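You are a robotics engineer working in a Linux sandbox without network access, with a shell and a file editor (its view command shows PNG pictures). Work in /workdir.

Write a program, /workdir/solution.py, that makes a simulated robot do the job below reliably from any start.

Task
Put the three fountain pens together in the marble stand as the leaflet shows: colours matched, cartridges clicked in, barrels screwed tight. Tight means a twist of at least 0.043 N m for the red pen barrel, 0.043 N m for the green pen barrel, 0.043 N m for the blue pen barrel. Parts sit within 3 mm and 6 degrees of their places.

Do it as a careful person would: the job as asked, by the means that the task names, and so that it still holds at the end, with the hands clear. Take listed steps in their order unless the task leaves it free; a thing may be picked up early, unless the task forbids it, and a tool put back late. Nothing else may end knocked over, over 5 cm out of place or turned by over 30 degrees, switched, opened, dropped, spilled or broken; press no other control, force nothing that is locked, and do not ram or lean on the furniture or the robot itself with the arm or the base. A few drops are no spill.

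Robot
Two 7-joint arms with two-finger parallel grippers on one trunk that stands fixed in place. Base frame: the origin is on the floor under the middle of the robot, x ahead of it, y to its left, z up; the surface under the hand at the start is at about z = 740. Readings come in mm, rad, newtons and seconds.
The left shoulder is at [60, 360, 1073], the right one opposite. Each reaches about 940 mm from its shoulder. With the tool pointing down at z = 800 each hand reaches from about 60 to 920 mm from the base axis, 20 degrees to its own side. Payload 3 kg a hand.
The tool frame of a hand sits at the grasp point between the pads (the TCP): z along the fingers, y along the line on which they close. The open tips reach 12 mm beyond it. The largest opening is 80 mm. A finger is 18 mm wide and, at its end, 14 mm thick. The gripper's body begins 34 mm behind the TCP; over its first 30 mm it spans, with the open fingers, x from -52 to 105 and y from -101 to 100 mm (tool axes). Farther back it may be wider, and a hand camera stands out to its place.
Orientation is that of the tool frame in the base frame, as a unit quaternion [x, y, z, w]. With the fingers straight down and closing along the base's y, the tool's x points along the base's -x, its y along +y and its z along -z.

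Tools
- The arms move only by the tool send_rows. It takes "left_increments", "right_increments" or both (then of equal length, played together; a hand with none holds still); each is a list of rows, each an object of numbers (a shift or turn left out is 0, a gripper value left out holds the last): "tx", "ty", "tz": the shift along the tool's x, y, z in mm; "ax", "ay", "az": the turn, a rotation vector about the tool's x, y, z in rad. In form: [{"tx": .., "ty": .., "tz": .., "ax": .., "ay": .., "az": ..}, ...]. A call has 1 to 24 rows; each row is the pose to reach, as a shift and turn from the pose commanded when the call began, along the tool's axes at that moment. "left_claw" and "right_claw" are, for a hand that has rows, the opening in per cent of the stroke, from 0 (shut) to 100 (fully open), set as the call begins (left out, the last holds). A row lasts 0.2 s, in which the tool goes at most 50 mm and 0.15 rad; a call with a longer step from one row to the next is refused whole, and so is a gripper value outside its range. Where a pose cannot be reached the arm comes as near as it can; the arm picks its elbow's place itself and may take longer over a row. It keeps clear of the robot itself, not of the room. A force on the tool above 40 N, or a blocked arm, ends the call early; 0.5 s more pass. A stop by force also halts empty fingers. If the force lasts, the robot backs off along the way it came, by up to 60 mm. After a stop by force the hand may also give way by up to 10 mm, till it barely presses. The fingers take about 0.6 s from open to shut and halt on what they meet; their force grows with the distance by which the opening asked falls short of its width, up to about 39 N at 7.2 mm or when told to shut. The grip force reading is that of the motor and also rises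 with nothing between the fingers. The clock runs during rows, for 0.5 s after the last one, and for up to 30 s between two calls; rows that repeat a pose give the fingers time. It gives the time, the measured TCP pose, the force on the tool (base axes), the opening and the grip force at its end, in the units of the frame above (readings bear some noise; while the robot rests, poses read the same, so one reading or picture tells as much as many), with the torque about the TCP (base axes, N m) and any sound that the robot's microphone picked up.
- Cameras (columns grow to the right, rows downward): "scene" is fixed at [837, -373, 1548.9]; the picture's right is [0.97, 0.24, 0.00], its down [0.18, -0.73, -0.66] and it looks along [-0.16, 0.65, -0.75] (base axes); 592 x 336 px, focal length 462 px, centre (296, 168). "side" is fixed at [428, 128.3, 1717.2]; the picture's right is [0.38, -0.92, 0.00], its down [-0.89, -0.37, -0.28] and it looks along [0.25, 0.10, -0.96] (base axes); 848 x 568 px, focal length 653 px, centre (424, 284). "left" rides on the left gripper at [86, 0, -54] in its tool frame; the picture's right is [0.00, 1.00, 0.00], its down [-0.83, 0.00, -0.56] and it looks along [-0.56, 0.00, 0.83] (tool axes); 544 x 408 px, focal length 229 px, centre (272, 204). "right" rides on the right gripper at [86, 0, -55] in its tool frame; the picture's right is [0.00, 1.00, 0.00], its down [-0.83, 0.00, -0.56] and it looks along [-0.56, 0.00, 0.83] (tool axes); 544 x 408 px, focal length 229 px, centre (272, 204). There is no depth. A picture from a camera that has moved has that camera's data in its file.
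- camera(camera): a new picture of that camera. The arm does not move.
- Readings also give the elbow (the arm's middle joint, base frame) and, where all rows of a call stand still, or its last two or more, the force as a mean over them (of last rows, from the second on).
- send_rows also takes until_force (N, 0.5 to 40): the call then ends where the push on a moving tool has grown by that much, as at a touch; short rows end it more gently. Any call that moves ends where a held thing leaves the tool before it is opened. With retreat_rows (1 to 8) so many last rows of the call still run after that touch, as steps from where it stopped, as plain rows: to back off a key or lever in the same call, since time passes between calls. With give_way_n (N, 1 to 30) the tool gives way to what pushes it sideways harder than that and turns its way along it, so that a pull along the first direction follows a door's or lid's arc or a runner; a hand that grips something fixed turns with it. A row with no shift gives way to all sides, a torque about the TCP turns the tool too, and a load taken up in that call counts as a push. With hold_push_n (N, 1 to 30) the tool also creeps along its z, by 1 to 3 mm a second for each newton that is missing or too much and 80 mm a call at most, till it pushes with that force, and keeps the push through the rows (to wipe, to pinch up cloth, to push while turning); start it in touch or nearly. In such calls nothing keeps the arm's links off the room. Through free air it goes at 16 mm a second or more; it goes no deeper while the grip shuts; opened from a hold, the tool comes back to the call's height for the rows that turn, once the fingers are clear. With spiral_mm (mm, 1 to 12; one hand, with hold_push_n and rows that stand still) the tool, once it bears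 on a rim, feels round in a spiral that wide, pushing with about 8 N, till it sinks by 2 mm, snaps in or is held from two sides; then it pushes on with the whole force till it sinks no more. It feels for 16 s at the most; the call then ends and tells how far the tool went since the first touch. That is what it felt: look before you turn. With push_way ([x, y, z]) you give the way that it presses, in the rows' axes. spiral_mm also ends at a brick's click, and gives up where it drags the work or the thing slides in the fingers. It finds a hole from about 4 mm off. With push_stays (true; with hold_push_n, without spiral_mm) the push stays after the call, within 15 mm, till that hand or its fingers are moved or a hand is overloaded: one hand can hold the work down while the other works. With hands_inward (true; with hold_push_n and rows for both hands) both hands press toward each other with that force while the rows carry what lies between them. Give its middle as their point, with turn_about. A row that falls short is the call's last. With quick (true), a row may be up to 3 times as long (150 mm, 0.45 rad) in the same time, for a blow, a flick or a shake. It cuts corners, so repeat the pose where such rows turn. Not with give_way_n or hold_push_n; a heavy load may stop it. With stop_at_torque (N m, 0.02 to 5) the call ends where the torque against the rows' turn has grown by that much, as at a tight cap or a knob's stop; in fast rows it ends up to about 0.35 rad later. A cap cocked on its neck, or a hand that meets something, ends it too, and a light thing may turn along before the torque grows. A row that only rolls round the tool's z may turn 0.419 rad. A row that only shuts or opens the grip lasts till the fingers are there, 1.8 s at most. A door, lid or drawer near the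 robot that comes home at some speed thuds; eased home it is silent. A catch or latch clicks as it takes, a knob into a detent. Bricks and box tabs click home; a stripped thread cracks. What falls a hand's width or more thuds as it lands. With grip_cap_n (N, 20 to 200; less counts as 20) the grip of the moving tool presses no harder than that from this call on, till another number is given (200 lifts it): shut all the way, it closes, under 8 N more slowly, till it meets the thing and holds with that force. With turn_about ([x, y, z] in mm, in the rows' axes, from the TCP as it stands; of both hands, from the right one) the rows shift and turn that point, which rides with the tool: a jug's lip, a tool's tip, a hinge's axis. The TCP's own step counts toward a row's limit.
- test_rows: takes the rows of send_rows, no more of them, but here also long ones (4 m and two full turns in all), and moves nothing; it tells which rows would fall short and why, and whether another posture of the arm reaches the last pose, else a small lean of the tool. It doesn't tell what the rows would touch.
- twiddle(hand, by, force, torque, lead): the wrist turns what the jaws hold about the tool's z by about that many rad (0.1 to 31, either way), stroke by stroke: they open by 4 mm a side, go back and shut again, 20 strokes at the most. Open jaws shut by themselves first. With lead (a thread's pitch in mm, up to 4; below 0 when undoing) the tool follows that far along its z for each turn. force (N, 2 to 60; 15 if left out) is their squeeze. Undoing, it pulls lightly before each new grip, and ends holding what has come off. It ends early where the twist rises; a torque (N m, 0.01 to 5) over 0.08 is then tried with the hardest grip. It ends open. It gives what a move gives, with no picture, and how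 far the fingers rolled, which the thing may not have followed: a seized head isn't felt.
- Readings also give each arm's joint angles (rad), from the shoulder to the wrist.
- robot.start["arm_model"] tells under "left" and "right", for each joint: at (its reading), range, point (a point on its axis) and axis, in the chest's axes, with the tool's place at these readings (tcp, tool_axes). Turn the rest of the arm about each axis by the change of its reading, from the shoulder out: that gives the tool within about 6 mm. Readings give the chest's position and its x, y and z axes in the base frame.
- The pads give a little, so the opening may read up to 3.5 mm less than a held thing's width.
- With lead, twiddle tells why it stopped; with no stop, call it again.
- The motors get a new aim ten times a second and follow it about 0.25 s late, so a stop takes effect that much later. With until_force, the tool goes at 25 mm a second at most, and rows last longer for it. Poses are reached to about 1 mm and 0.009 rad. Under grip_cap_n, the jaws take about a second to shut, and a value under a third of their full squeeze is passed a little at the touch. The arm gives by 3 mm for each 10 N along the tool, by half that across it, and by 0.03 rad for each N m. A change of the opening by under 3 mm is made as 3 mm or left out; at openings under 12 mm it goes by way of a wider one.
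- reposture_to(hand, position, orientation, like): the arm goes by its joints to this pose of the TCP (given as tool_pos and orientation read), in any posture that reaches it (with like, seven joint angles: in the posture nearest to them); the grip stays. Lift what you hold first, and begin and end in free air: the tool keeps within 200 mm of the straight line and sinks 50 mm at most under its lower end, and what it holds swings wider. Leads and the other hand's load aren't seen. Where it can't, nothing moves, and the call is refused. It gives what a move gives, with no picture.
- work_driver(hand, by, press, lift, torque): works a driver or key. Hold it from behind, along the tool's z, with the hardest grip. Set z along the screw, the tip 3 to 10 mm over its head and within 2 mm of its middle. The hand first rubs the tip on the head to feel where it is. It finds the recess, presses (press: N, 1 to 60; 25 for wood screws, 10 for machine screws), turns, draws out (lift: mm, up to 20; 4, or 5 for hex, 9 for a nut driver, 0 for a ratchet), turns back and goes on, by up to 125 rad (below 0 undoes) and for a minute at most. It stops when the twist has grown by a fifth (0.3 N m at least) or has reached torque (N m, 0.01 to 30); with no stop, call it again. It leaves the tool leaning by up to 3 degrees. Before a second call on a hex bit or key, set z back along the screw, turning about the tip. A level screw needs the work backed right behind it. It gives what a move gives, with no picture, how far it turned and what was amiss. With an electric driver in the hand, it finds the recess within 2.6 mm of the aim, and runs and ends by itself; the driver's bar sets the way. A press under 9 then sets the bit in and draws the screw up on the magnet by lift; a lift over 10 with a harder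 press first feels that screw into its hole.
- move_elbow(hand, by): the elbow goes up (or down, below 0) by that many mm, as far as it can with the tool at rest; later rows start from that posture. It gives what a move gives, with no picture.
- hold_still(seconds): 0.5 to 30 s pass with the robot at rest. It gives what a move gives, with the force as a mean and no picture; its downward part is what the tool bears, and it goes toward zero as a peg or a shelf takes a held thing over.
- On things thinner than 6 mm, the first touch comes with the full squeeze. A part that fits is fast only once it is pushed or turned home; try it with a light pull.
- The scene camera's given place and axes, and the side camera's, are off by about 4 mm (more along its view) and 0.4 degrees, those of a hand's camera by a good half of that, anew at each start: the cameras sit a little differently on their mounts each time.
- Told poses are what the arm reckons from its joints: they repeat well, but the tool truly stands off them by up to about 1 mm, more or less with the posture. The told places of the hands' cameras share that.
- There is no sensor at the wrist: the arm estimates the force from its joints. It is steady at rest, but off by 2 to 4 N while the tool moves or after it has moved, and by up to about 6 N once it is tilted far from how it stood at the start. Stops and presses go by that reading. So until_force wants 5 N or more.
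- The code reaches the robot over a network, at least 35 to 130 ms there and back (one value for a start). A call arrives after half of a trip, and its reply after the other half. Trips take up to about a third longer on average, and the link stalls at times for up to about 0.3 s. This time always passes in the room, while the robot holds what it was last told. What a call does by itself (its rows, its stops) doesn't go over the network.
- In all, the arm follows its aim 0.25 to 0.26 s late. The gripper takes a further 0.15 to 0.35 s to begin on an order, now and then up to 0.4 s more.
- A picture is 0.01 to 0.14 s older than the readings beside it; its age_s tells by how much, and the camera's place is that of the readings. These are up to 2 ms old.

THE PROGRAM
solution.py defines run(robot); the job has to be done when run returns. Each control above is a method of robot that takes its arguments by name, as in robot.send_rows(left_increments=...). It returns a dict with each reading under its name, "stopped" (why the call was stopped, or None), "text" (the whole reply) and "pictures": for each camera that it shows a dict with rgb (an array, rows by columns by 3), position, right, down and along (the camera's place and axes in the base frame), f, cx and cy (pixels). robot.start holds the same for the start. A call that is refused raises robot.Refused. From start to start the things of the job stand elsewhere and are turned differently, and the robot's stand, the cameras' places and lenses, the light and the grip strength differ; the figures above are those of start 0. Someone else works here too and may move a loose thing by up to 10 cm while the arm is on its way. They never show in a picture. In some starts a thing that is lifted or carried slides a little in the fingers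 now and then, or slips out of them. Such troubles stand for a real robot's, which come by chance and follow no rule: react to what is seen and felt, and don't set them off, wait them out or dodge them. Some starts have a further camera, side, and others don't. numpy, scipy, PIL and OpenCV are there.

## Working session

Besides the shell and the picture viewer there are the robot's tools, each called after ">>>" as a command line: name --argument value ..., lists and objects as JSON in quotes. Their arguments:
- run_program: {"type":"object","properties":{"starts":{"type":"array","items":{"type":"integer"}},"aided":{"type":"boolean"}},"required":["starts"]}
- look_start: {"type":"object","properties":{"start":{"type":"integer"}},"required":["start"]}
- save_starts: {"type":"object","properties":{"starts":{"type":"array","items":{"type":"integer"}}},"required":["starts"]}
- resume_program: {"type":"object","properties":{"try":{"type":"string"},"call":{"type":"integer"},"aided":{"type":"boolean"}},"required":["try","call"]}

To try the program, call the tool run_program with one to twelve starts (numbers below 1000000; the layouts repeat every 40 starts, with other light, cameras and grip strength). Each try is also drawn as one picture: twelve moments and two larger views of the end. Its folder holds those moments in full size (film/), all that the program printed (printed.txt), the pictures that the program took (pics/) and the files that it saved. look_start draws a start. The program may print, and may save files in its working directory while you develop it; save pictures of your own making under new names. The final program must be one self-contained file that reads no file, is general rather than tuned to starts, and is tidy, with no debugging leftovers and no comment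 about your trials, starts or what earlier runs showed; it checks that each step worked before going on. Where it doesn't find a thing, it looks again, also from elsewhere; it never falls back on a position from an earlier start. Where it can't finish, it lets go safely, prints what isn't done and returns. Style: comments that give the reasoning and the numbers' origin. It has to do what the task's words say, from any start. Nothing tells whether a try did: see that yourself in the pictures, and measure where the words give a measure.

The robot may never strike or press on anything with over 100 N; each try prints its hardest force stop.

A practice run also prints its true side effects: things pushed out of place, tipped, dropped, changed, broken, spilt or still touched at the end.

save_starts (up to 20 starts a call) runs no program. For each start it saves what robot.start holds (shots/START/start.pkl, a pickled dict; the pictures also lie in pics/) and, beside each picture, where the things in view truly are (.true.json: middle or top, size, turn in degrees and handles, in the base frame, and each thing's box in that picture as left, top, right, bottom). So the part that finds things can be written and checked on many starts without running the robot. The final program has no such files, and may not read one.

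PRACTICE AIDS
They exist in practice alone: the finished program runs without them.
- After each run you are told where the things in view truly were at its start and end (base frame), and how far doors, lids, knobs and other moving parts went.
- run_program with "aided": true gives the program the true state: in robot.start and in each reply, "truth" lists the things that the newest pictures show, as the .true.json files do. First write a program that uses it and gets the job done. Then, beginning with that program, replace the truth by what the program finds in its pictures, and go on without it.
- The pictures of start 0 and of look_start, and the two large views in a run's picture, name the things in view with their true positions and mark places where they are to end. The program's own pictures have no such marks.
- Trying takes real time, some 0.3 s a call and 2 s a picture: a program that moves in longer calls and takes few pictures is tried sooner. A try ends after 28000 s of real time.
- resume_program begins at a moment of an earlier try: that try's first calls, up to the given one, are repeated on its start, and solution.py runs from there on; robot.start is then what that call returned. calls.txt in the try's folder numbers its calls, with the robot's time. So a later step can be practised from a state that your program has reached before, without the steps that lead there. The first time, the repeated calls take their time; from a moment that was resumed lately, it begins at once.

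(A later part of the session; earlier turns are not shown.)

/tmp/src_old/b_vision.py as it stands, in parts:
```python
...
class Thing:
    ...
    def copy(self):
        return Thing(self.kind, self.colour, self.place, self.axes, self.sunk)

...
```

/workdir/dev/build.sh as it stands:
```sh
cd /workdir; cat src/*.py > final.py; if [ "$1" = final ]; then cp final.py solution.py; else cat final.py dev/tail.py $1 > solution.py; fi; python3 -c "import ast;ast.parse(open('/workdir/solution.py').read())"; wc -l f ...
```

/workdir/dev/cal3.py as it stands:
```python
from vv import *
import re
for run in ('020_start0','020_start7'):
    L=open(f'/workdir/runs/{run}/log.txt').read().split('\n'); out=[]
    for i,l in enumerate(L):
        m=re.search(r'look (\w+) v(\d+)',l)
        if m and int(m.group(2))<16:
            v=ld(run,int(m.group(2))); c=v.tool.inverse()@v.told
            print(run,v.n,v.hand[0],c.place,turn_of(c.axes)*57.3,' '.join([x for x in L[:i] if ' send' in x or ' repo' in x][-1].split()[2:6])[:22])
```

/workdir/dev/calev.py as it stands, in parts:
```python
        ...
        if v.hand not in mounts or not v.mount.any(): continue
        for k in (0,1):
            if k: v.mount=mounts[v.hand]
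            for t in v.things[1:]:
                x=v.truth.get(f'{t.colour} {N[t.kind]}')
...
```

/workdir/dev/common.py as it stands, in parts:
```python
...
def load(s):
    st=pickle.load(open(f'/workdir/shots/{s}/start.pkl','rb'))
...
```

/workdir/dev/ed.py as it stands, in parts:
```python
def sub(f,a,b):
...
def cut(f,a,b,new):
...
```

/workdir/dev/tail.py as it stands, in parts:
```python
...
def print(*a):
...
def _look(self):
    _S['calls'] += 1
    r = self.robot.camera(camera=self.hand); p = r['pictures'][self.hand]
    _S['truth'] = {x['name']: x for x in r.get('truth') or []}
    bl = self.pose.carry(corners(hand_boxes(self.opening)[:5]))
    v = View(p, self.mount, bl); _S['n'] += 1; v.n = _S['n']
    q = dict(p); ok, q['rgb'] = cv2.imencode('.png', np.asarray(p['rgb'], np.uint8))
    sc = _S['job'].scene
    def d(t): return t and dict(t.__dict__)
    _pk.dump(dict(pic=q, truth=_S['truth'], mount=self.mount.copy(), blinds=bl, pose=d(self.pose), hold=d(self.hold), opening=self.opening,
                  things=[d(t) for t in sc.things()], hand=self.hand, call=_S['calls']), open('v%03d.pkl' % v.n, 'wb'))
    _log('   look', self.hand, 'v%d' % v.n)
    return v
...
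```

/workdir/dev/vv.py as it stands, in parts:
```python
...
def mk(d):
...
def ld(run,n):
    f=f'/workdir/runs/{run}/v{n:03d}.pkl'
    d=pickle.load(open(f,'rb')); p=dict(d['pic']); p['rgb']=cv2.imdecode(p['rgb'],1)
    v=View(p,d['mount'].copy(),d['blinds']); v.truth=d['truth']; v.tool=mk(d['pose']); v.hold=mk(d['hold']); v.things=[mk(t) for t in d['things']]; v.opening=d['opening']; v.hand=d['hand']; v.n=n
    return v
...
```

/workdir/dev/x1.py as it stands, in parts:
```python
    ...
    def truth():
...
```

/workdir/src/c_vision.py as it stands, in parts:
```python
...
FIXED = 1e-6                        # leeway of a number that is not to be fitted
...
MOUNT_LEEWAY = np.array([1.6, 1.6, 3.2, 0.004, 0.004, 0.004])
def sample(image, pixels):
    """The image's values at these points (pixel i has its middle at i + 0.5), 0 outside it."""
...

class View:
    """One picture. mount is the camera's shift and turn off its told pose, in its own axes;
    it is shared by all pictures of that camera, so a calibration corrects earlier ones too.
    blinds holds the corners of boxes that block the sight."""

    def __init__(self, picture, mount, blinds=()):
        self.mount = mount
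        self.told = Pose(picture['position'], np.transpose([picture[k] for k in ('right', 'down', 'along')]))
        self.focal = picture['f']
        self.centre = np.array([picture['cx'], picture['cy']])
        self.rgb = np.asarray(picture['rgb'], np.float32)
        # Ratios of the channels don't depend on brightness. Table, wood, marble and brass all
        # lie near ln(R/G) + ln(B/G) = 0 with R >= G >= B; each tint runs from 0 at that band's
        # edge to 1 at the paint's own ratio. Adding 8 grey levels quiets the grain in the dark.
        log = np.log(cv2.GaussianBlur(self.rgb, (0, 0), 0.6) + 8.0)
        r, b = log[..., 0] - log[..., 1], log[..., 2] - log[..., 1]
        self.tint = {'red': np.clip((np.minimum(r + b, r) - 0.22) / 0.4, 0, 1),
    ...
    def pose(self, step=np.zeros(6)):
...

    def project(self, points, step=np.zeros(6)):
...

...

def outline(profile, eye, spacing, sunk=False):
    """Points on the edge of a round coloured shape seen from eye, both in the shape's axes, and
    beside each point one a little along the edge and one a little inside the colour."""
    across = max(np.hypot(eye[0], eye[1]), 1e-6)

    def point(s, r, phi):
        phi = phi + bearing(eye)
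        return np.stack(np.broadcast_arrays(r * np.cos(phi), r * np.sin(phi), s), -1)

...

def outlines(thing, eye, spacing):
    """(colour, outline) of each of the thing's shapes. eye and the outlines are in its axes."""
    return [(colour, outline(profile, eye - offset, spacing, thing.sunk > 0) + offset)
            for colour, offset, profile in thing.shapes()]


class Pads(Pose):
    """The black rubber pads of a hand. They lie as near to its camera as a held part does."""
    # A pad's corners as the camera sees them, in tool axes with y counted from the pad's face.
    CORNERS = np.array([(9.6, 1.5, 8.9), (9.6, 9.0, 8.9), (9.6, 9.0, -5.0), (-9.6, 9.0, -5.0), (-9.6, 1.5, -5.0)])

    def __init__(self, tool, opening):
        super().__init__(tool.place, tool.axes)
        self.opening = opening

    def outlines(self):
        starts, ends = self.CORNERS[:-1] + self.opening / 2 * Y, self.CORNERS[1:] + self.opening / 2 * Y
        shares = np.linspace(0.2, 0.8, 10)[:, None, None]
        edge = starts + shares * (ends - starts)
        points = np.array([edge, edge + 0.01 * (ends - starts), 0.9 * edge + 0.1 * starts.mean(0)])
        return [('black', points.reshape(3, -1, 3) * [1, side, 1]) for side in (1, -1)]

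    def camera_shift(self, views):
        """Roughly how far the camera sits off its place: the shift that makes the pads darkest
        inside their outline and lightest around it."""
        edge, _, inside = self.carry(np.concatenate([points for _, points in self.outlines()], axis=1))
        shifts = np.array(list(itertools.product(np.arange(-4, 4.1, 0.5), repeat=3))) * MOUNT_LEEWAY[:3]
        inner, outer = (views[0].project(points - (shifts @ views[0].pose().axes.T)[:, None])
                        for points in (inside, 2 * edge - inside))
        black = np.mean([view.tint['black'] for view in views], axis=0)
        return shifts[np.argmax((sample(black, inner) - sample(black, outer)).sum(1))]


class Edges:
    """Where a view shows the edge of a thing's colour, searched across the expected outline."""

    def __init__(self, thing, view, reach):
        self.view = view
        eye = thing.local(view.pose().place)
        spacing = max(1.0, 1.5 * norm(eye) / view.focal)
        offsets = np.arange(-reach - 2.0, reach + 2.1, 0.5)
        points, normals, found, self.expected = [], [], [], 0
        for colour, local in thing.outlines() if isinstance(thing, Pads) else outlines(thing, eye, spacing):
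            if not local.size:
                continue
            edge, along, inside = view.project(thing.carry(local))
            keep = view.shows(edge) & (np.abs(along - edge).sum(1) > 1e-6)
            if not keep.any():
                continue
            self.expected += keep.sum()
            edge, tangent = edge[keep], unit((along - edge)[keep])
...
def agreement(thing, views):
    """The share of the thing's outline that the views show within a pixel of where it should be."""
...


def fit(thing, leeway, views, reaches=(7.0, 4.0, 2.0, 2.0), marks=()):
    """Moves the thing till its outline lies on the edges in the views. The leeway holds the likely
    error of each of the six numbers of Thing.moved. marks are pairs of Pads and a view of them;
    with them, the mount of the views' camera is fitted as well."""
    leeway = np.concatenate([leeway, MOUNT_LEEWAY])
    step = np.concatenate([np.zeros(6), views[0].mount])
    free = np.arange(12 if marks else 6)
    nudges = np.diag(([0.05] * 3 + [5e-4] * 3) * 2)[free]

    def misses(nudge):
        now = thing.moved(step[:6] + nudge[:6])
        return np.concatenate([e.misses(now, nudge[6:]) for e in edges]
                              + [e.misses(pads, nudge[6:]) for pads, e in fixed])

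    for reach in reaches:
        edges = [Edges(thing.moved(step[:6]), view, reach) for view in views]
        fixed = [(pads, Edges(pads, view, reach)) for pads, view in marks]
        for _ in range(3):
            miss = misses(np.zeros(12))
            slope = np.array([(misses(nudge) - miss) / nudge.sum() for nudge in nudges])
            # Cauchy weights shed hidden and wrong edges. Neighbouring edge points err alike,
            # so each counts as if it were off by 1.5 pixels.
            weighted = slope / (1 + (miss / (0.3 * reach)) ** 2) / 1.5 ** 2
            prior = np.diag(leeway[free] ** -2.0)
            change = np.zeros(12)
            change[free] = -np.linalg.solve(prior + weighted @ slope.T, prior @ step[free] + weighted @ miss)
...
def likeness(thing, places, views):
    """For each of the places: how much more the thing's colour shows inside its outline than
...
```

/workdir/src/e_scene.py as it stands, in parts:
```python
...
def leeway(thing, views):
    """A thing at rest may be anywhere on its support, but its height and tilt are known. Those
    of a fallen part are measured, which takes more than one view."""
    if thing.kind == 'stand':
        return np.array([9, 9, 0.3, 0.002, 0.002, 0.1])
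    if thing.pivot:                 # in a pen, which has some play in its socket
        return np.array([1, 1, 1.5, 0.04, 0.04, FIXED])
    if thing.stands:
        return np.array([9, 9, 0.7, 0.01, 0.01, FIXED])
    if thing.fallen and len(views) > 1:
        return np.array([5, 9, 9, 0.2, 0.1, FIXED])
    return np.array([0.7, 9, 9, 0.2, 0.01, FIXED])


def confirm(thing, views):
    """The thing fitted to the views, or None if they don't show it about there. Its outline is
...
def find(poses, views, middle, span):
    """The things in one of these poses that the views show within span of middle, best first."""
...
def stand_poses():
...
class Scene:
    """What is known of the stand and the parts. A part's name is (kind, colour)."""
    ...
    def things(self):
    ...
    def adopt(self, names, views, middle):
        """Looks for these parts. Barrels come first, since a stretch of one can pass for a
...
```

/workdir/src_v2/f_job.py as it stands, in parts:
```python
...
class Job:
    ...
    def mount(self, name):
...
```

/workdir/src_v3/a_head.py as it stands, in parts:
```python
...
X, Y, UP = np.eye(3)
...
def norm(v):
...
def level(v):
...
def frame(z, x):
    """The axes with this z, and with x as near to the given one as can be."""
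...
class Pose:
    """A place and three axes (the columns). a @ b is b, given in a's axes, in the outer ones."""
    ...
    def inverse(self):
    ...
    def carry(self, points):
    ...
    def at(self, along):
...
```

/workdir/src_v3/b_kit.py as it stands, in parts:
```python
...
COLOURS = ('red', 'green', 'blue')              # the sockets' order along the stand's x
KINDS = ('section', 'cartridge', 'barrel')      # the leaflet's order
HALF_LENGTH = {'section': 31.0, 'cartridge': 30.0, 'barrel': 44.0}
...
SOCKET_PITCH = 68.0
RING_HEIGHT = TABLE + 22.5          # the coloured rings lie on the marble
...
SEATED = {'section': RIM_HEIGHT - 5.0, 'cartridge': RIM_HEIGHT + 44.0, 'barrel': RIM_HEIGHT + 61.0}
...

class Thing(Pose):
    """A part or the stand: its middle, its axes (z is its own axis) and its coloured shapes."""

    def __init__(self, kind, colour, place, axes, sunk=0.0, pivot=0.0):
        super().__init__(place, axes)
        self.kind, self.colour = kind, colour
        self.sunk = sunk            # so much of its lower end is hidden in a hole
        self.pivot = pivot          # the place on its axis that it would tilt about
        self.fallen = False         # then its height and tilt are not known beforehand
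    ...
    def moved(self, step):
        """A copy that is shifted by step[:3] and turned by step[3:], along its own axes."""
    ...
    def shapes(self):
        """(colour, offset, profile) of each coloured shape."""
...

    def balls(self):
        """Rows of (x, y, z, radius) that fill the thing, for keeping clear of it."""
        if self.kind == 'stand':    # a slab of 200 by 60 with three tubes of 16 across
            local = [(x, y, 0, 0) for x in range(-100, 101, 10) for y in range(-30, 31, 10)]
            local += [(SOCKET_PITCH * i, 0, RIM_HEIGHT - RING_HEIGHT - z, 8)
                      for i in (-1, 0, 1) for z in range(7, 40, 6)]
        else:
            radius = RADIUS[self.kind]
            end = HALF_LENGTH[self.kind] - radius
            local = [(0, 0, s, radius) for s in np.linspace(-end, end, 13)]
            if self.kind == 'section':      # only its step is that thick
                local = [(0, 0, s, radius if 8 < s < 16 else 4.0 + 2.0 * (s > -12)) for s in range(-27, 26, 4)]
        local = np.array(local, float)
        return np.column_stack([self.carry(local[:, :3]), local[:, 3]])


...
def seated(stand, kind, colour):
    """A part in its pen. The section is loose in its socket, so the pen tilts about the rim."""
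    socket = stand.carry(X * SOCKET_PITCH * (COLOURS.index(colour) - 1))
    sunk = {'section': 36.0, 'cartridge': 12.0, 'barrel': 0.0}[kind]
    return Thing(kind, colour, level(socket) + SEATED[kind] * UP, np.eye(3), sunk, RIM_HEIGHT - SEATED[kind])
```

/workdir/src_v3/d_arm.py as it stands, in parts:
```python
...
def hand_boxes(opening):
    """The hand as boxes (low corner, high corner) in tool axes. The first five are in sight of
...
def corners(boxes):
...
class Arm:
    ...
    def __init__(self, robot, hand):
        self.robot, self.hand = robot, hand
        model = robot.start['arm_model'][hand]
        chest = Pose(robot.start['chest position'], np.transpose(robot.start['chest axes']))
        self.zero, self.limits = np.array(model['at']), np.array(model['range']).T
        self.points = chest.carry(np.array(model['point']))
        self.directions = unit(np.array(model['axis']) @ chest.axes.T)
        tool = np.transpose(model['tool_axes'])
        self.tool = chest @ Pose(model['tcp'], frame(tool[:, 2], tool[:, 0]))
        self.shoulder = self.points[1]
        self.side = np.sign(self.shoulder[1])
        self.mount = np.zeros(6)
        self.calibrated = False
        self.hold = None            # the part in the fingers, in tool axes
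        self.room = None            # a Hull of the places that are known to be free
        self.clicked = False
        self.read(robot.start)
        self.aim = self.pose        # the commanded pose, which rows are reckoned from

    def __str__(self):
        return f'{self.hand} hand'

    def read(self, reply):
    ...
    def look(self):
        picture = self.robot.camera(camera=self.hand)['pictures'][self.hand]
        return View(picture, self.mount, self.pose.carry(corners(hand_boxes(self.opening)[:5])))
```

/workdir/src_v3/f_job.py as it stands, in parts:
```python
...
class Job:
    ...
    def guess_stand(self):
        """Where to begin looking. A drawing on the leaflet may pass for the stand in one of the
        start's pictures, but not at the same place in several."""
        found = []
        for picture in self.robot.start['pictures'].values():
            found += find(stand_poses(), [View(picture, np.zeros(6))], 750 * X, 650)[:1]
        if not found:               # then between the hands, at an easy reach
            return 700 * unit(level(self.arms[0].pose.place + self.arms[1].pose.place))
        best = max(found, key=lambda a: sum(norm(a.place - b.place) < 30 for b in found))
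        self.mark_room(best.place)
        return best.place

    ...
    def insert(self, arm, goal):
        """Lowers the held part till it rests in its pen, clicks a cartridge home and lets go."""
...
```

```bash
cd /workdir/dev; cat > cal4.py <<'EOF'
from vv import *
import re,os
# which is truer: the told camera pose, or the tool reading carried to the camera?
for run in sys.argv[1:]:
    run=os.path.basename(run)
    V=[ld(run,int(f[-7:-4])) for f in sorted(glob.glob(f'/workdir/runs/{run}/v*.pkl'))[3:45]]
    for hand in ('left','right'):
        W=[v for v in V if v.hand==hand and v.things]
        if len(W)<6: continue
        rel=[v.tool.inverse()@v.told for v in W]
        nom=Pose(np.mean([r.place for r in rel],0),Rotation.from_matrix([r.axes for r in rel]).mean().as_matrix())
        E=[];D=[]
        m=W[-1].mount
        for v in W:
            x=v.truth.get('marble pen stand')
            if not x: continue
            v.mount=m.copy(); st=v.things[0]
            s=fit(st,np.array([9,9,.01,.0002,.0002,.0002]),[v])
            if agreement(s,[v])<.5: continue
            d=(v.tool@nom).place-v.told.place
            E.append((s.place-st.place*0-x['centre'])[:2]); D.append(d[:2])
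        E=np.array(E);D=np.array(D); 
        if len(E)<6: continue
        E-=np.median(E,0)
        print(run,hand,len(E),'sd told',E.std(0),'sd tool',(E+D).std(0),'sd D',D.std(0),'slope',-(E*D).sum()/(D*D).sum())
EOF
python3 cal4.py ../runs/020_start{0,1,3,4,6,12,25}; python3 cal3.py | head -32
```

```text
020_start0 left 38 sd told [0.22 0.22] sd tool [0.45 0.53] sd D [0.35 0.45] slope -0.08548919795421947
020_start1 left 40 sd told [0.68 0.37] sd tool [0.78 0.42] sd D [0.32 0.21] slope -0.09447547112444737
020_start3 left 40 sd told [0.38 0.4 ] sd tool [0.44 0.4 ] sd D [0.38 0.35] slope 0.23973767895666703
020_start4 left 40 sd told [0.29 0.2 ] sd tool [0.33 0.35] sd D [0.21 0.46] slope 0.18023674493879502
020_start6 left 32 sd told [0.39 0.32] sd tool [0.58 0.37] sd D [0.36 0.19] slope -0.19194030030273657
020_start12 left 39 sd told [0.4  0.36] sd tool [0.4  0.34] sd D [0.28 0.32] slope 0.5059562670714617
020_start25 left 39 sd told [0.6  0.44] sd tool [0.67 0.59] sd D [0.26 0.28] slope -0.5096907583390536
020_start0 1 l [ 85.04   0.79 -54.77] [-26.76 -26.82  87.13] l repo [] [
020_start0 2 l [ 84.5    0.32 -54.85] [-26.86 -26.84  87.22] l repo [] [
020_start0 3 l [ 86.6    1.03 -54.97] [-26.78 -26.82  86.99] l repo [] [
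020_start0 4 l [ 86.5    0.42 -54.5 ] [-26.83 -26.81  87.03] l repo [] [747.9
020_start0 5 l [ 85.05   0.55 -55.17] [-26.73 -26.74  87.09] l repo [] [747.5
020_start0 6 l [ 84.83  -0.3  -55.08] [-26.78 -26.79  87.08] l repo [] [748.
020_start0 7 l [ 84.81   0.5  -55.35] [-26.84 -26.8   87.14] l repo [] [740.3
020_start0 8 l [ 85.03   0.5  -54.85] [-26.84 -26.79  87.07] l send [4, 8.0]
020_start0 9 l [ 84.22   0.04 -54.75] [-26.81 -26.75  87.16] l repo [] [803.6
020_start0 10 l [ 84.84   0.05 -54.37] [-26.8  -26.76  87.14] l send [3, 8.0]
020_start0 11 l [ 84.51   0.49 -54.69] [-26.73 -26.85  87.09] l send [2] [802.5
020_start0 12 l [ 85.12   0.84 -54.35] [-26.75 -26.73  87.1 ] l repo [] [755.5
020_start0 13 l [ 85.03   0.78 -54.76] [-26.77 -26.81  87.12] l send [4, 8.0]
020_start0 14 l [ 86.78  -0.66 -54.02] [-26.76 -26.9   86.96] l repo [] [797.2
020_start0 15 l [ 86.56   0.07 -54.71] [-26.77 -26.83  87.06] l send [3, 8.0]
020_start7 1 r [ 85.13  -0.62 -54.07] [-26.82 -26.73  87.09] r repo [] [
020_start7 2 r [ 85.45  -0.71 -53.9 ] [-26.79 -26.67  87.14] r repo [] [
020_start7 3 r [ 85.01   0.24 -54.07] [-26.73 -26.8   87.11] r repo [] [
020_start7 4 r [ 84.81   0.15 -53.6 ] [-26.69 -26.92  87.02] r repo [] [
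020_start7 5 r [ 84.8   -0.35 -54.  ] [-26.7  -26.85  87.01] r repo [] [
020_start7 6 r [ 85.61  -0.85 -54.03] [-26.92 -26.61  87.09] r repo [] [
020_start7 7 r [ 84.97  -0.02 -54.2 ] [-26.76 -26.75  87.04] r repo [] [808.
020_start7 8 r [ 85.25   0.17 -53.59] [-26.66 -26.94  87.11] r send [4, 8.0]
020_start7 9 r [ 85.49  -0.2  -53.83] [-26.66 -26.85  87.05] r repo [] [
020_start7 10 r [ 85.64  -0.2  -53.45] [-26.63 -26.82  87.04] r send [3, 8.0]
020_start7 11 r [ 85.43  -0.3  -53.5 ] [-26.63 -26.79  87.03] r send [2] [
020_start7 12 l [ 85.66  -1.32 -55.16] [-26.84 -26.91  87.08] l repo [] [650.3
020_start7 13 l [ 86.72   0.26 -55.16] [-26.62 -26.92  87.19] l repo [] [650.
020_start7 14 l [ 86.04   0.73 -54.92] [-26.77 -26.75  87.14] l repo [] [650.2
020_start7 15 l [ 85.66   0.27 -55.4 ] [-26.83 -26.83  87.01] l repo [] [829.4
```

```bash
cd /workdir/dev; cat > cal5.py <<'EOF'
from vv import *
import re,os
for run in sys.argv[1:]:
    run=os.path.basename(run)
    V=[]
    for f in sorted(glob.glob(f'/workdir/runs/{run}/v*.pkl')):
        d=pickle.load(open(f,'rb')); p=d['pic']
        V.append((d['hand'],mk(d['pose']),Pose(p['position'],np.transpose([p[k] for k in ('right','down','along')])),p.get('age_s')))
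    for hand in ('left','right'):
        W=[v for v in V if v[0]==hand]
        if len(W)<10: continue
        A=np.vstack([np.hstack([t.axes,np.eye(3)]) for _,t,c,_ in W]); b=np.concatenate([c.place-t.place for _,t,c,_ in W])
        x0=np.linalg.lstsq(A[:,:3],b,rcond=None)[0]; x=np.linalg.lstsq(A,b,rcond=None)[0]
        print(run,hand,len(W),x0,(b-A[:,:3]@x0).reshape(-1,3).std(0),'|',x,(b-A@x).reshape(-1,3).std(0))
        if run=='020_start0':
            for (_,t,c,_),r in zip(W[:30],(b-A[:,:3]@x0).reshape(-1,3)): print(t.place,r,(t.axes[:,0]*100).round())
EOF
python3 cal5.py ../runs/020_start{0,1,3,4,6,12,25}; cat ../start0/pics/000_left.json
```

```text
020_start0 left 60 [ 85.05   0.32 -54.79] [0.34 0.46 0.27] | [ 85.67  -0.06 -54.57   0.72   0.56   0.38] [0.18 0.25 0.28]
[ 635.7  156.  1051.1] [ 0.16  0.44 -0.02] [-94.  33.   0.]
[ 683.3  139.6 1011. ] [0.45 0.32 0.06] [-81. -58.   0.]
[ 683.4  139.8 1010.9] [0.27 1.69 0.18] [-26.  96.   0.]
[747.9 114.1 905.7] [ 0.1   1.45 -0.29] [ -0. 100.   0.]
[747.5 114.7 891.4] [0.07 0.21 0.38] [-94.  34.  -0.]
[748.  114.7 905.9] [ 0.62 -0.22  0.29] [-64. -77.  -0.]
[740.3 303.  883.3] [0.26 0.07 0.58] [-97.  25.  -0.]
[742.1 308.1 791.8] [0.06 0.17 0.08] [-97.  25.  -0.]
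[803.6  30.5 921.9] [ 0.82 -0.07  0.3 ] [-88. -24. -41.]
[802.9  31.2 862.5] [ 0.42 -0.17 -0.3 ] [-88. -24. -41.]
[802.5  29.7 882.4] [0.47 0.3  0.13] [-88. -23. -41.]
[755.5 388.8 889.6] [ 0.05  0.62 -0.3 ] [-98.  15. -10.]
[764.1 404.6 797. ] [0.13 0.43 0.09] [-96.  25. -10.]
[797.2  98.2 922. ] [ 1.12  1.77 -0.4 ] [85. 49. 21.]
[797.2  98.  864.4] [1.17 0.97 0.24] [85. 49. 21.]
[797.2  97.6 883.2] [ 0.97  0.97 -0.06] [85. 49. 21.]
[753.6 356.5 881.1] [0.18 0.65 0.08] [-98.  21.   0.]
[754.1 358.3 789.3] [0.02 0.13 0.18] [-97.  24.   0.]
[790.7 165.6 919.9] [-0.14  0.42 -0.62] [-100.    0.   -0.]
[790.1 166.  861.9] [0.27 0.08 0.55] [-100.    0.   -0.]
[791.  165.9 880.4] [0.24 0.37 0.14] [-100.    0.    0.]
[640.9  93.3 884.1] [ 0.37 -0.28  0.15] [-91.   0. -41.]
[667.8  92.7 826.8] [0.21 0.39 0.06] [-91.   0. -41.]
[803.1  31.7 926.4] [ 0.34  0.1  -0.01] [-91.  -0. -42.]
[802.4  30.1 893.6] [ 0.21 -0.2   0.06] [-91.  -0. -41.]
[803.7  32.1 904. ] [ 0.24  0.04 -0.14] [-91.  -0. -41.]
[659.3  34.5 909.6] [ 0.42 -0.15  0.29] [-69. -69. -21.]
[667.9  43.1 826.9] [ 0.47 -0.19 -0.08] [-69. -69. -21.]
[797.6  98.6 953.2] [-0.18  0.05 -0.01] [-98.  -0. -21.]
[796.4  98.3 892.2] [-0.18  0.13  0.19] [-98.  -0. -21.]
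020_start1 left 80 [ 85.47  -0.59 -55.01] [0.34 0.31 0.25] | [ 85.66  -0.03 -54.42   0.3   -0.63   0.61] [0.23 0.22 0.25]
020_start3 left 60 [ 84.85   0.07 -55.06] [0.36 0.35 0.3 ] | [ 85.7   -0.06 -54.68   0.93   0.24   0.44] [0.2  0.19 0.28]
020_start4 left 60 [ 86.22   0.23 -55.19] [0.24 0.47 0.26] | [ 85.58   0.01 -54.76  -0.93   0.17   0.37] [0.18 0.2  0.24]
020_start6 left 60 [ 85.39   0.69 -55.01] [0.4  0.29 0.22] | [ 85.62   0.02 -54.79   0.09   0.88   0.28] [0.16 0.16 0.22]
020_start12 left 65 [ 86.18  -0.38 -55.15] [0.32 0.32 0.23] | [ 85.68  -0.04 -54.67  -0.62  -0.48   0.42] [0.19 0.19 0.23]
020_start25 left 60 [ 85.03  -0.46 -55.04] [0.26 0.29 0.19] | [ 85.55   0.07 -54.39   0.57  -0.53   0.69] [0.19 0.18 0.18]
{"position": [381.8, 273.9, 1128.1], "right": [0.0005, 1.0, -0.0001], "down": [0.8269, -0.0004, 0.5624], "along": [0.5624, -0.0003, -0.8269], "f": 229.3, "cx": 272.0, "cy": 204.0, "age_s": 0.023}
```

```bash
cd /workdir; cat dev/ed.py; python3 - <<'EOF'
import sys; sys.path.insert(0,'dev')
from ed import *
sub('src/c_vision.py','''class View:
    """One picture. mount is the camera's shift and turn off its told pose, in its own axes;
    it is shared by all pictures of that camera, so a calibration corrects earlier ones too.
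    blinds holds the corners of boxes that block the sight."""

    def __init__(self, picture, mount, blinds=()):
        self.mount = mount
        self.told = Pose(picture['position'], np.transpose([picture[k] for k in ('right', 'down', 'along')]))
''','''def camera_pose(picture):
    return Pose(picture['position'], np.transpose([picture[k] for k in ('right', 'down', 'along')]))


class View:
    """One picture. mount is the camera's shift and turn off its told pose, in its own axes;
    it is shared by all pictures of that camera, so a calibration corrects earlier ones too.
    blinds holds the corners of boxes that block the sight."""

    def __init__(self, picture, told, mount, blinds=()):
        self.told, self.mount = told, mount
''')
sub('src/d_arm.py','''        self.aim = self.pose        # the commanded pose, which rows are reckoned from
''','''        self.aim = self.pose        # the commanded pose, which rows are reckoned from
        # A picture's own place may lie 1 mm off the tool's readings, which the moves go by.
        self.camera = self.pose.inverse() @ camera_pose(robot.start['pictures'][hand])
''')
sub('src/d_arm.py','''        return View(picture, self.mount, self.pose.carry(corners(hand_boxes(self.opening)[:5])))''',
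'''        blinds = self.pose.carry(corners(hand_boxes(self.opening)[:5]))
        return View(picture, self.pose @ self.camera, self.mount, blinds)''')
sub('src/f_job.py','[View(picture, np.zeros(6))]','[View(picture, camera_pose(picture), np.zeros(6))]')
sub('dev/vv.py',"v=View(p,d['mount'].copy(),d['blinds']);","cam=d.get('cam'); told=mk(d['pose'])@(mk(cam) if cam else NOM); v=View(p,told,d['mount'].copy(),d['blinds']); v.orig=camera_pose(p);")
sub('dev/vv.py',"def ld(","NOM=Pose([85.65,0,-54.6],np.array([[0,1,0],[-.8269,0,-.5624],[-.5624,0,.8269]]).T)\ndef ld(")
sub('dev/tail.py',"v = View(p, self.mount, bl)","v = View(p, self.pose @ self.camera, self.mount, bl)")
sub('dev/tail.py',"dict(pic=q,","dict(pic=q, cam=d(self.camera),")
sub('dev/calev.py',"        for k in (0,1):\n            if k: v.mount=mounts[v.hand]","        for k in (0,1):\n            if k: v.mount=mounts[v.hand]; v.told=v.tool@NOM\n            else: v.told=v.orig")
EOF
cd dev; cat padfit.py; python3 calev.py ../runs/020_*
```

```text
def sub(f,a,b):
    f='/workdir/'+f; s=open(f).read(); assert s.count(a)==1,(f,a[:80],s.count(a)); open(f,'w').write(s.replace(a,b))
def cut(f,a,b,new):
    f='/workdir/'+f; s=open(f).read(); assert s.count(a)==1,(f,a,s.count(a)); i=s.index(a); j=s.index(b,i+1) if b else len(s); open(f,'w').write(s[:i]+new+s[j:])
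from vv import *
from common import load
from scipy.optimize import least_squares
# joint fit of pad corners and per-picture mounts
items=[]
for s in range(40):
    st,T=load(s)
    for h in ('left','right'):
        tool=Pose(st[h+'_tool_pos'],Rotation.from_quat(st[h+'_orientation']).as_matrix())
        v=View(st['pictures'][h],np.zeros(6)); items.append((Pads(tool,st[h+'_grip_width']),v,s,h))
dummy=Thing('barrel','red',[0,0,5000],np.eye(3))
def setc(p): Pads.CORNERS=np.array([(p[0],1.5,p[1]),(p[0],p[2],p[1]),(p[0],p[3],p[4]),(-p[0],p[5],p[4]),(-p[0],1.5,p[4])])
p=np.array([9.7,8.,8.3,9,-5,9])
for it in range(3):
    setc(p); H=np.zeros((6,6)); g=np.zeros(6); ag=[]
    for pads,v,s,h in items:
        v.mount[:]=0; v.mount[:3]=pads.camera_shift([v]); fit(dummy,np.ones(6),[v],(5.,3.,2.),[(pads,v)]); ag.append(agreement(pads,[v]))
        if ag[-1]<.4: continue
        e=Edges(pads,v,2.5); allp=np.vstack([o[0] for _,o in pads.outlines()])
        idx=[np.argmin(np.abs(allp-q).sum(1)) for q in e.points]; m=e.misses(pads); J=[]
        for k in range(6):
            setc(p+np.eye(6)[k]*.01); q=np.vstack([o[0] for _,o in pads.outlines()])[idx]; setc(p)
            J.append((((v.project(pads.carry(q))-e.found)*e.normals).sum(1)-m)/.01)
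        K=np.array([(e.misses(pads,n)-m)/n.sum() for n in np.diag([.05]*3+[5e-4]*3)]); J=np.array(J)
        w=1/(1+(m/.6)**2)/1.5**2; P=np.diag(MOUNT_LEEWAY**-2.)
        A=P+(K*w)@K.T; B=(K*w)@J.T; b=P@v.mount+(K*w)@m
        H+=(J*w)@J.T-B.T@np.linalg.solve(A,B); g+=(J*w)@m-B.T@np.linalg.solve(A,b)
    M=np.array([v.mount for _,v,_,_ in items]); ag=np.array(ag)
    print(p,'agree',np.percentile(ag,[0,5,25,50]),'mean',M.mean(0)*[1,1,1,57,57,57],'sd',M.std(0)*[1,1,1,57,57,57])
    p=p-np.linalg.solve(H,g)
print(p,np.sqrt(np.diag(np.linalg.inv(H))))
ims=[]
for i in np.argsort(ag)[[0,1,2,40]]:
    pads,v,s,h=items[i]; im=cv2.resize(v.rgb[...,::-1].astype(np.uint8),None,fx=3,fy=3,interpolation=cv2.INTER_CUBIC)
    for _,o in pads.outlines():
        for q in v.project(pads.carry(o[0])): cv2.circle(im,tuple((q*3).astype(int).tolist()),1,(255,255,0),-1)
    ims.append(im[750:1080,330:1300])
grid(ims,2)
start0 l 80.0 [ 0.79 -1.45  4.24  0.25  0.    0.12] old-new [ 0.11 -0.15  0.39 -0.02  0.06 -0.1 ] 0.76 0.88
start1 l 80.0 [-0.5   0.44  1.11  0.02  0.08 -0.06] old-new [ 0.55 -0.25  0.49  0.09 -0.08  0.06] 0.75 1.00
start12 l 80.1 [-1.44  0.14  4.47 -0.07  0.06 -0.03] old-new [ 0.55 -0.17  0.57  0.08 -0.08  0.04] 0.77 0.97
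start23 r 80.0 [-1.75  0.62 -0.31 -0.39  0.01  0.12] old-new [ 0.17  1.75 -1.21  0.29 -0.04 -0.11] 0.76 1.00
start25 l 80.0 [-0.85  0.08  5.44 -0.13 -0.08  0.13] old-new [ 0.07  0.3   0.2   0.16  0.03 -0.15] 0.79 0.99
start3 l 80.1 [ 2.91  0.98  3.72 -0.13 -0.02 -0.02] old-new [-0.15 -0.03  0.76  0.15  0.07 -0.01] 0.75 1.00
start4 l 79.9 [ 0.96 -0.82  4.39  0.16  0.16  0.  ] old-new [ 0.26 -0.08  0.02 -0.04 -0.09  0.02] 0.75 1.00
start6 r 80.0 [ 0.58  1.45  2.41 -0.01 -0.08  0.12] old-new [nan nan nan nan nan nan] 0.79 1.00
start6 l 80.0 [ 2.6  -3.08 -1.53 -0.07  0.07 -0.02] old-new [-0.31  0.04  1.48  0.18  0.05  0.05] 0.77 0.86
start7 r 80.0 [-0.4  -1.34 -0.83 -0.49 -0.1   0.07] old-new [-0.3   1.67 -0.64  0.38  0.1  -0.06] 0.79 0.97
start7 l 26.0 [-0.92 -1.13  1.7  -0.08  0.06  0.01] old-new [ 0.47  0.56 -0.94  0.12 -0.07 -0.02] 0.80 0.69
start9 r 80.1 [-0.77 -0.68  0.74  0.06 -0.31 -0.15] old-new [nan nan nan nan nan nan] 0.75 1.00
mean old-new [ 0.14  0.37  0.11  0.14 -0.01 -0.03] [0.31 0.71 0.79 0.12 0.07 0.07]
pad residual at 26 [ 0.02 -0.46  1.45 -0.03] [0.2  0.17 0.16 0.17]
hold barrel      | mean [ 0.39 -0.01] sd [0.9  0.67] n 62 | mean [0.76 0.14] sd [0.84 0.64] n 62
hold cartridge   | mean [-1.61 -0.08] sd [0.92 0.59] n 62 | mean [-1.06  0.07] sd [0.9  0.67] n 62
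hold section     | mean [-1.07 -0.01] sd [0.93 0.56] n 60 | mean [-0.7   0.04] sd [1.04 0.58] n 60
holdy barrel     | mean [0.   0.28] sd [0.   0.56] n 62 | mean [0.   0.12] sd [0.   0.36] n 62
holdy cartridge  | mean [0.   0.19] sd [0.   0.43] n 62 | mean [0.   0.03] sd [0.   0.15] n 62
holdy section    | mean [0.   0.01] sd [0.   0.49] n 60 | mean [ 0.   -0.03] sd [0.   0.24] n 60
pick barrel      | mean [0.6  0.29] sd [1.12 0.56] n 52 | mean [0.81 0.1 ] sd [1.12 0.65] n 52
pick cartridge   | mean [0.18 0.24] sd [1.43 0.53] n 56 | mean [0.68 0.28] sd [1.45 0.54] n 56
pick section     | mean [ 0.31 -0.01] sd [1.19 0.58] n 53 | mean [0.58 0.29] sd [1.25 0.63] n 53
```

```bash
cd /workdir/dev; cat common.py; cat > cal6.py <<'EOF'
from vv import *
from common import load
import re,os
def bare(v):
    w=copy.copy(v); w.free=np.ones_like(v.free); return w
dummy=Thing('barrel','red',[0,0,5000],np.eye(3))
for run in sys.argv[1:]:
    run=os.path.basename(run); L=open(f'/workdir/runs/{run}/log.txt').read().split('\n')
    S,_=load(int(run.split('start')[1]))
    for i,l in enumerate(L):
        if '  mount' in l:
            ns=[int(x) for x in re.findall(r'look \w+ v(\d+)','\n'.join(L[:i]))[-3:]]
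            V=[ld(run,n) for n in ns]; m=np.zeros(6); h=V[0].hand
            tool=Pose(S[h+'_tool_pos'],Rotation.from_quat(S[h+'_orientation']).as_matrix())
            cam=tool.inverse()@camera_pose(S['pictures'][h])
            for v in V: v.mount=m; v.told=v.tool@cam
            sv=View(S['pictures'][h],tool@cam,m); pads=Pads(tool,S[h+'_grip_width'])
            m[:3]=pads.camera_shift([sv]); fit(dummy,np.ones(6),[sv],(5.,3.,2.),[(pads,sv)]); m0=m.copy()
            P=tool.carry(np.array([[0,0,40.],[0,0,110]])); px0=sv.project(P)
            st=V[0].things[0]; lw=leeway(st,V); lw[2]=2
            s=fit(st,lw,V,marks=[(pads,sv)])
            dpx=(sv.project(P)-px0)*np.linalg.norm(P-sv.pose().place,axis=1)[:,None]/229
            d=np.mean([(v.orig.place-(v.tool@NOM).place) for v in V],0)
            print(run[4:].ljust(8),h[0],(m*[1,1,1,57,57,57]).round(2),'diff mm',dpx.ravel(),'%.2f %.2f'%(agreement(s,V),agreement(pads,[sv])),'z %.2f'%(s.place[2]-RING_HEIGHT),'err',(s.place-V[0].truth['marble pen stand']['centre'])[:2],'d',d)
EOF
python3 cal6.py ../runs/020_*
```

```text
import json,glob,pickle,numpy as np,cv2
def load(s):
    st=pickle.load(open(f'/workdir/shots/{s}/start.pkl','rb'))
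    T={}
    for f in glob.glob(f'/workdir/shots/{s}/pics/*.true.json'):
        for t in json.load(open(f))['things']:
            T[t['name']]=t
    return st,T
start0   l [ 0.3  -2.12  4.04  0.23  0.02  0.07] diff mm [0.01 0.07 0.04 0.23] 0.76 1.00 z 0.54 err [-0.25 -0.48] d [0.64 0.54 0.32]
start1   l [ 0.29  0.06  1.22 -0.01  0.04 -0.05] diff mm [-0.01 -0.01 -0.05 -0.02] 0.75 1.00 z 0.38 err [0.03 0.08] d [ 0.32 -0.6   0.56]
start12  l [-1.06  0.37  5.51 -0.04  0.06  0.04] diff mm [-0.03 -0.04 -0.1  -0.11] 0.77 0.97 z 0.09 err [-0.09 -0.31] d [-0.79 -0.45  0.68]
start23  r [-1.69  0.57 -0.86 -0.28 -0.07  0.1 ] diff mm [ 0.01 -0.17  0.03 -0.45] 0.76 0.99 z -1.30 err [-0.93  1.1 ] d [ 0.43  0.27 -0.47]
start25  l [-0.59 -0.48  5.51 -0.12 -0.1   0.09] diff mm [ 0.04 -0.12  0.13 -0.33] 0.79 1.00 z 0.01 err [-0.82 -1.36] d [ 0.72 -0.55  0.36]
start3   l [ 2.67  0.07  3.83 -0.15 -0.01 -0.08] diff mm [ 0.03 -0.11  0.13 -0.3 ] 0.75 1.00 z 0.46 err [ 0.25 -0.59] d [1.13 0.25 0.54]
start4   l [ 1.05 -0.53  5.27  0.08  0.2   0.06] diff mm [-0.05  0.06 -0.19  0.15] 0.75 0.99 z 0.44 err [-0.08 -0.15] d [-0.79  0.06  0.43]
start6   r [ 0.73  1.73  1.88  0.03 -0.01  0.09] diff mm [0.03 0.02 0.1  0.1 ] 0.79 0.97 z 0.60 err [-0.72 -0.66] d [-0.36 -0.74 -0.66]
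start6   l [ 1.69 -3.51 -1.27 -0.04  0.09 -0.08] diff mm [-0.06 -0.14 -0.09 -0.36] 0.76 1.00 z 1.18 err [-0.04 -1.14] d [0.04 0.68 0.36]
start7   r [-0.09 -1.36 -1.52 -0.55 -0.02  0.09] diff mm [ 0.04 -0.42  0.07 -1.16] 0.79 1.00 z -0.29 err [0.1  0.08] d [ 0.77 -0.31 -0.73]
start7   l [-0.89 -0.95  2.18 -0.04  0.11  0.02] diff mm [-0.02 -0.07 -0.13 -0.19] 0.80 0.95 z -1.20 err [-0.25 -0.32] d [-0.9   0.53  0.48]
start9   r [-1.13 -0.72  0.03  0.01 -0.26 -0.18] diff mm [ 0.02 -0.04  0.13 -0.09] 0.76 0.94 z 0.57 err [-1.13  0.07] d [ 0.56  0.76 -0.57]
```

```bash
cd /workdir/dev; cat > cal7.py <<'EOF'
from vv import *
from common import load
import re,os
dummy=Thing('barrel','red',[0,0,5000],np.eye(3))
def calib(run):
    S,_=load(int(run.split('start')[1])); out={}
    for h in ('left','right'):
        m=np.zeros(6)
        tool=Pose(S[h+'_tool_pos'],Rotation.from_quat(S[h+'_orientation']).as_matrix())
        cam=tool.inverse()@camera_pose(S['pictures'][h])
        sv=View(S['pictures'][h],tool@cam,m); pads=Pads(tool,S[h+'_grip_width'])
        m[:3]=pads.camera_shift([sv]); fit(dummy,np.ones(6),[sv],(5.,3.,2.),[(pads,sv)]); out[h]=(cam,m)
    return out
if __name__=='__main__':
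  for run in sys.argv[1:]:
    run=os.path.basename(run); C=calib(run); R={}
    for f in sorted(glob.glob(f'/workdir/runs/{run}/v*.pkl'))[3:60]:
        v=ld(run,int(f[-7:-4])); x=v.truth.get('marble pen stand')
        if not x or not v.things or norm(level(v.tool.place-v.things[0].place))>90: continue
        cam,v.mount=C[v.hand]; v.told=v.tool@cam
        st=v.things[0]; lw=leeway(st,[v]); a=fit(st,lw,[v]); lw[2]=3; s=fit(st,lw,[v])
        if agreement(s,[v])>.45: R.setdefault(v.hand,[]).append([*(a.place-x['centre'])[:2],*(s.place-x['centre'])[:2],s.place[2]-RING_HEIGHT])
    for h,r in R.items(): print(run,h,len(r),np.mean(r,0),np.std(r,0))
EOF
python3 cal7.py ../runs/020_*
```

```text
020_start0 left 40 [ 0.21 -0.3   0.2  -0.29  0.3 ] [0.37 0.34 0.37 0.32 0.34]
020_start1 left 31 [0.36 0.28 0.32 0.26 0.29] [0.43 0.26 0.41 0.26 0.28]
020_start12 left 36 [-0.33 -0.19 -0.35 -0.2   0.06] [0.25 0.45 0.28 0.46 0.3 ]
020_start23 right 36 [-1.67  1.16 -1.53  1.13 -1.12] [0.39 0.62 0.3  0.56 0.31]
020_start25 left 39 [-0.88 -0.99 -0.85 -0.98  0.13] [0.22 0.61 0.23 0.59 0.3 ]
020_start3 left 39 [-0.14 -0.6  -0.21 -0.61  0.38] [0.26 0.31 0.28 0.32 0.22]
020_start4 left 39 [ 0.27  0.06  0.35  0.09 -0.03] [0.49 0.24 0.5  0.23 0.29]
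020_start6 left 33 [-0.21 -1.05 -0.39 -1.03  1.19] [0.39 0.3  0.41 0.38 0.29]
020_start7 right 27 [-0.97 -0.26 -1.07 -0.26  0.13] [1.04 0.78 1.05 0.8  0.72]
020_start9 right 24 [-0.66 -0.25 -0.88 -0.23  0.7 ] [0.34 0.34 0.52 0.29 0.58]
```

```bash
cd /workdir/dev; cat > cal8.py <<'EOF'
from cal7 import *
N={'section': 'nib section', 'cartridge': 'ink cartridge', 'barrel': 'pen barrel'}
for run in sys.argv[1:]:
    run=os.path.basename(run); C=calib(run); V=[ld(run,n) for n in (1,2,3)]; T={}
    for v in V: cam,v.mount=C[v.hand]; v.told=v.tool@cam; T.update(v.truth)
    sc=Scene(); c=np.array(T['marble pen stand']['centre'],float)
    f=find(stand_poses(),V,c,400)
    if not f: print(run,'NO STAND'); continue
    sc.stand=f[0]; sc.adopt(list(itertools.product(KINDS,COLOURS)),V,c)
    A=[(agreement(t,V),likeness(t,t.place[None],V)[0],norm(t.place-T[f'{t.colour} {N[t.kind]}']['centre'])) for t in sc.loose.values()]
    print(run,V[0].hand[0],'stand %.2f %.1f'%(agreement(f[0],V),norm(level(f[0].place-c))),len(A),'min agree %.2f like %.2f max err %.1f'%(min(a[0] for a in A),min(a[1] for a in A),max(a[2] for a in A)))
EOF
python3 cal8.py ../runs/020_* & python3 cal8.py ../runs/019_start{5,8,10,11,13,14} ../runs/017_start2; wait
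```

```text
019_start5 l stand 0.78 0.5 9 min agree 0.75 like 0.84 max err 2.5
019_start8 l stand 0.61 1.7 9 min agree 0.70 like 0.74 max err 3.6
019_start10 l stand 0.72 0.9 9 min agree 0.48 like 0.34 max err 2.6
019_start11 l stand 0.77 0.7 8 min agree 0.57 like 0.65 max err 2.4
019_start13 l stand 0.77 0.7 8 min agree 0.73 like 0.58 max err 2.9
019_start14 l stand 0.71 1.2 8 min agree 0.73 like 0.73 max err 2.6
017_start2 l stand 0.75 2.6 9 min agree 0.79 like 0.61 max err 3.4
020_start0 l stand 0.73 1.3 9 min agree 0.59 like 0.44 max err 1.9
020_start1 l stand 0.66 0.7 9 min agree 0.61 like 0.60 max err 2.8
020_start12 l stand 0.78 0.4 9 min agree 0.70 like 0.66 max err 1.8
020_start23 r stand 0.67 2.5 9 min agree 0.62 like 0.80 max err 9.0
020_start25 l stand 0.78 1.3 9 min agree 0.64 like 0.63 max err 1.6
020_start3 l stand 0.77 0.4 9 min agree 0.53 like 0.51 max err 2.1
020_start4 l stand 0.77 0.6 9 min agree 0.77 like 0.60 max err 1.4
020_start6 l stand 0.76 1.7 9 min agree 0.53 like 0.52 max err 2.6
020_start7 r stand 0.50 1.8 9 min agree 0.47 like 0.74 max err 3.3
020_start9 r stand 0.77 1.1 4 min agree 0.62 like 0.72 max err 0.8
```

```bash
cd /workdir; python3 - <<'EOF'
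import sys; sys.path.insert(0,'dev')
from ed import *
cut('src/c_vision.py','class Pads(Pose):','class Edges:','''class Pads(Pose):
    """The black rubber pads of a hand, with a view of them. They lie as near to its camera as a
    held part does, and their place is known, so they tell where the camera sits."""
    # A pad's corners as the camera sees them, in tool axes with y counted from the pad's face.
    CORNERS = np.array([(9.6, 1.5, 8.9), (9.6, 9.0, 8.9), (9.6, 9.0, -5.0), (-9.6, 9.0, -5.0), (-9.6, 1.5, -5.0)])

    def __init__(self, tool, opening, view):
        super().__init__(tool.place, tool.axes)
        self.view = view
        starts, ends = self.CORNERS[:-1] + opening / 2 * Y, self.CORNERS[1:] + opening / 2 * Y
        edge = starts + np.linspace(0.2, 0.8, 10)[:, None, None] * (ends - starts)
        one = np.reshape([edge, edge + 0.01 * (ends - starts), 0.9 * edge + 0.1 * starts.mean(0)], (3, -1, 3))
        self.outline = np.concatenate([one, one * [1, -1, 1]], axis=1)

    def outlines(self, eye, spacing):
        return [('black', self.outline)]

    def guess_mount(self):
        """Shifts the camera so that the pads are darkest inside their outline and lightest around it."""
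        view = self.view
        view.mount[:] = 0
        edge, _, inside = self.carry(self.outline)
        shifts = np.array(list(itertools.product(np.arange(-4, 4.1, 0.5), repeat=3))) * MOUNT_LEEWAY[:3]
        inner, outer = (sample(view.tint['black'], view.project(points - (shifts @ view.told.axes.T)[:, None]))
                        for points in (inside, 2 * edge - inside))
        view.mount[:3] = shifts[np.argmax((inner - outer).sum(1))]


''')
cut('src/c_vision.py','def outlines(thing, eye, spacing):','class Pads(Pose):','')
sub('src/c_vision.py','thing.outlines() if isinstance(thing, Pads) else outlines(thing, eye, spacing):','thing.outlines(eye, spacing):')
# outline() moves to the kit, ahead of Thing
s=open('src/c_vision.py').read(); i=s.index('def outline(profile'); j=s.index('class Pads(Pose):'); body=s[i:j]; open('src/c_vision.py','w').write(s[:i]+s[j:])
sub('src/b_kit.py','class Thing(Pose):',body+'class Thing(Pose):')
sub('src/b_kit.py','    def balls(self):','''    def outlines(self, eye, spacing):
        """(colour, outline) of each of its shapes. eye and the outlines are in its own axes."""
        return [(colour, outline(profile, eye - offset, spacing, self.sunk > 0) + offset)
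                for colour, offset, profile in self.shapes()]

    def balls(self):''')
cut('src/c_vision.py','def fit(thing','        for _ in range(3):','''def fit(thing, leeway, views, reaches=(7.0, 4.0, 2.0, 2.0), pads=None):
    """Moves the thing till its outline lies on the edges in the views. The leeway holds the likely
    error of each of the six numbers of Thing.moved. Given the Pads of the views' hand, it fits
    the camera's mount as well."""
    leeway = np.concatenate([leeway, MOUNT_LEEWAY])
    step = np.concatenate([np.zeros(6), views[0].mount])
    free = np.arange(12 if pads else 6)
    nudges = np.diag(([0.05] * 3 + [5e-4] * 3) * 2)[free]

    def misses(nudge):
        now = thing.moved(step[:6] + nudge[:6])
        return np.concatenate([e.misses(now, nudge[6:]) for e in edges] + [e.misses(pads, nudge[6:]) for e in fixed])

    for reach in reaches:
        edges = [Edges(thing.moved(step[:6]), view, reach) for view in views]
        fixed = [Edges(pads, pads.view, reach)] if pads else []
''')
sub('src/d_arm.py','''        # A picture's own place may lie 1 mm off the tool's readings, which the moves go by.
        self.camera = self.pose.inverse() @ camera_pose(robot.start['pictures'][hand])
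''','''        # A picture's own place may lie 1 mm off the tool's readings. The moves go by the
        # readings, so all later views are placed by them too.
        picture = robot.start['pictures'][hand]
        self.camera = self.pose.inverse() @ camera_pose(picture)
        self.pads = Pads(self.pose, self.opening, View(picture, camera_pose(picture), self.mount))
        self.pads.guess_mount()
''')
sub('src/b_kit.py','''    socket = stand.carry(X * SOCKET_PITCH * (COLOURS.index(colour) - 1))
''','''    middle = stand.carry(X * SOCKET_PITCH * (COLOURS.index(colour) - 1)) + (SEATED[kind] - RING_HEIGHT) * UP
''')
sub('src/b_kit.py','level(socket) + SEATED[kind] * UP, np.eye(3)','middle, np.eye(3)')
sub('src/e_scene.py','np.array([9, 9, 0.3, 0.002, 0.002, 0.1])','np.array([9, 9, 1.0, 0.002, 0.002, 0.1])')
sub('dev/vv.py',"v.things=[mk(t) for t in d['things']];","v.things=[mk(t) for t in d['things']]; [t.__dict__.setdefault('fallen',False) for t in v.things];")
EOF
cd dev; cat > cal7.py <<'EOF'
from vv import *
from common import load
import re,os
N={'section': 'nib section', 'cartridge': 'ink cartridge', 'barrel': 'pen barrel'}
dummy=Thing('barrel','red',[0,0,5000],np.eye(3))
def calib(run):
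    S,_=load(int(run.split('start')[1])); out={}
    L=open(f'/workdir/runs/{run}/log.txt').read().split('\n'); cal={}
    for i,l in enumerate(L):
        if '  mount' in l:
            V=[ld(run,int(x)) for x in re.findall(r'look \w+ v(\d+)','\n'.join(L[:i]))[-3:]]; cal[V[0].hand]=V
    for h in ('left','right'):
        m=np.zeros(6)
        tool=Pose(S[h+'_tool_pos'],Rotation.from_quat(S[h+'_orientation']).as_matrix())
        cam=tool.inverse()@camera_pose(S['pictures'][h])
        sv=View(S['pictures'][h],tool@cam,m); pads=Pads(tool,S[h+'_grip_width'],sv); pads.guess_mount()
        if h in cal:
            V=cal[h]
            for v in V: v.mount=m; v.told=v.tool@cam
            fit(V[0].things[0],leeway(V[0].things[0],V),V,pads=pads)
        else: fit(dummy,np.ones(6),[sv],(5.,3.,2.),pads)
        out[h]=(cam,m)
    return out
def views(run):
    C=calib(run)
    for f in sorted(glob.glob(f'/workdir/runs/{run}/v*.pkl'))[6:]:
        v=ld(run,int(f[-7:-4])); cam,v.mount=C[v.hand]; v.told=v.tool@cam; yield v
EOF
cat > cal9.py <<'EOF'
from cal7 import *
R={}
for run in sys.argv[1:]:
    run=os.path.basename(run)
    for v in views(run):
        if not v.hold or not (v.tool@v.hold).stands: continue
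        st=confirm(v.things[0],[v])
        if not st: continue
        h=v.tool@v.hold; F=frame(UP,v.tool.axes[:,0]); half=HALF_LENGTH[h.kind]
        if h.kind=='section': continue
        b=seated(st,KINDS[KINDS.index(h.kind)-1],h.colour); hb=HALF_LENGTH[b.kind]
        gap=h.at(-half)[2]-b.at(hb)[2]; x=v.truth.get(f'{b.colour} {N[b.kind]}')
        if gap>12 or not x: continue
        row=[]
        for lw in ([1,1,1.5,.04,.04,FIXED],[.3,.3,1.5,.04,.04,FIXED],[.3,.3,.3,.04,.04,FIXED]):
            s=fit(b,np.array(lw),[v]); row+=[*((s.at(hb)-b.at(hb))@F)]
        R.setdefault(b.kind,[]).append(row+[x['tilt']])
for k,r in R.items(): print(k,len(r)); print(np.mean(r,0)); print(np.std(r,0))
EOF
python3 cal9.py ../runs/020_*
```

```text
section 36
[-0.09  0.12  0.07 -0.06  0.09  0.13 -0.14  0.09  0.01  0.  ]
[0.37 0.34 0.28 0.2  0.27 0.38 0.45 0.25 0.04 0.  ]
cartridge 33
[-0.1   0.13 -0.09 -0.03  0.19 -0.11 -0.04  0.19 -0.02  0.09]
[0.97 0.86 0.29 0.95 0.9  0.3  1.   0.9  0.03 0.51]
```

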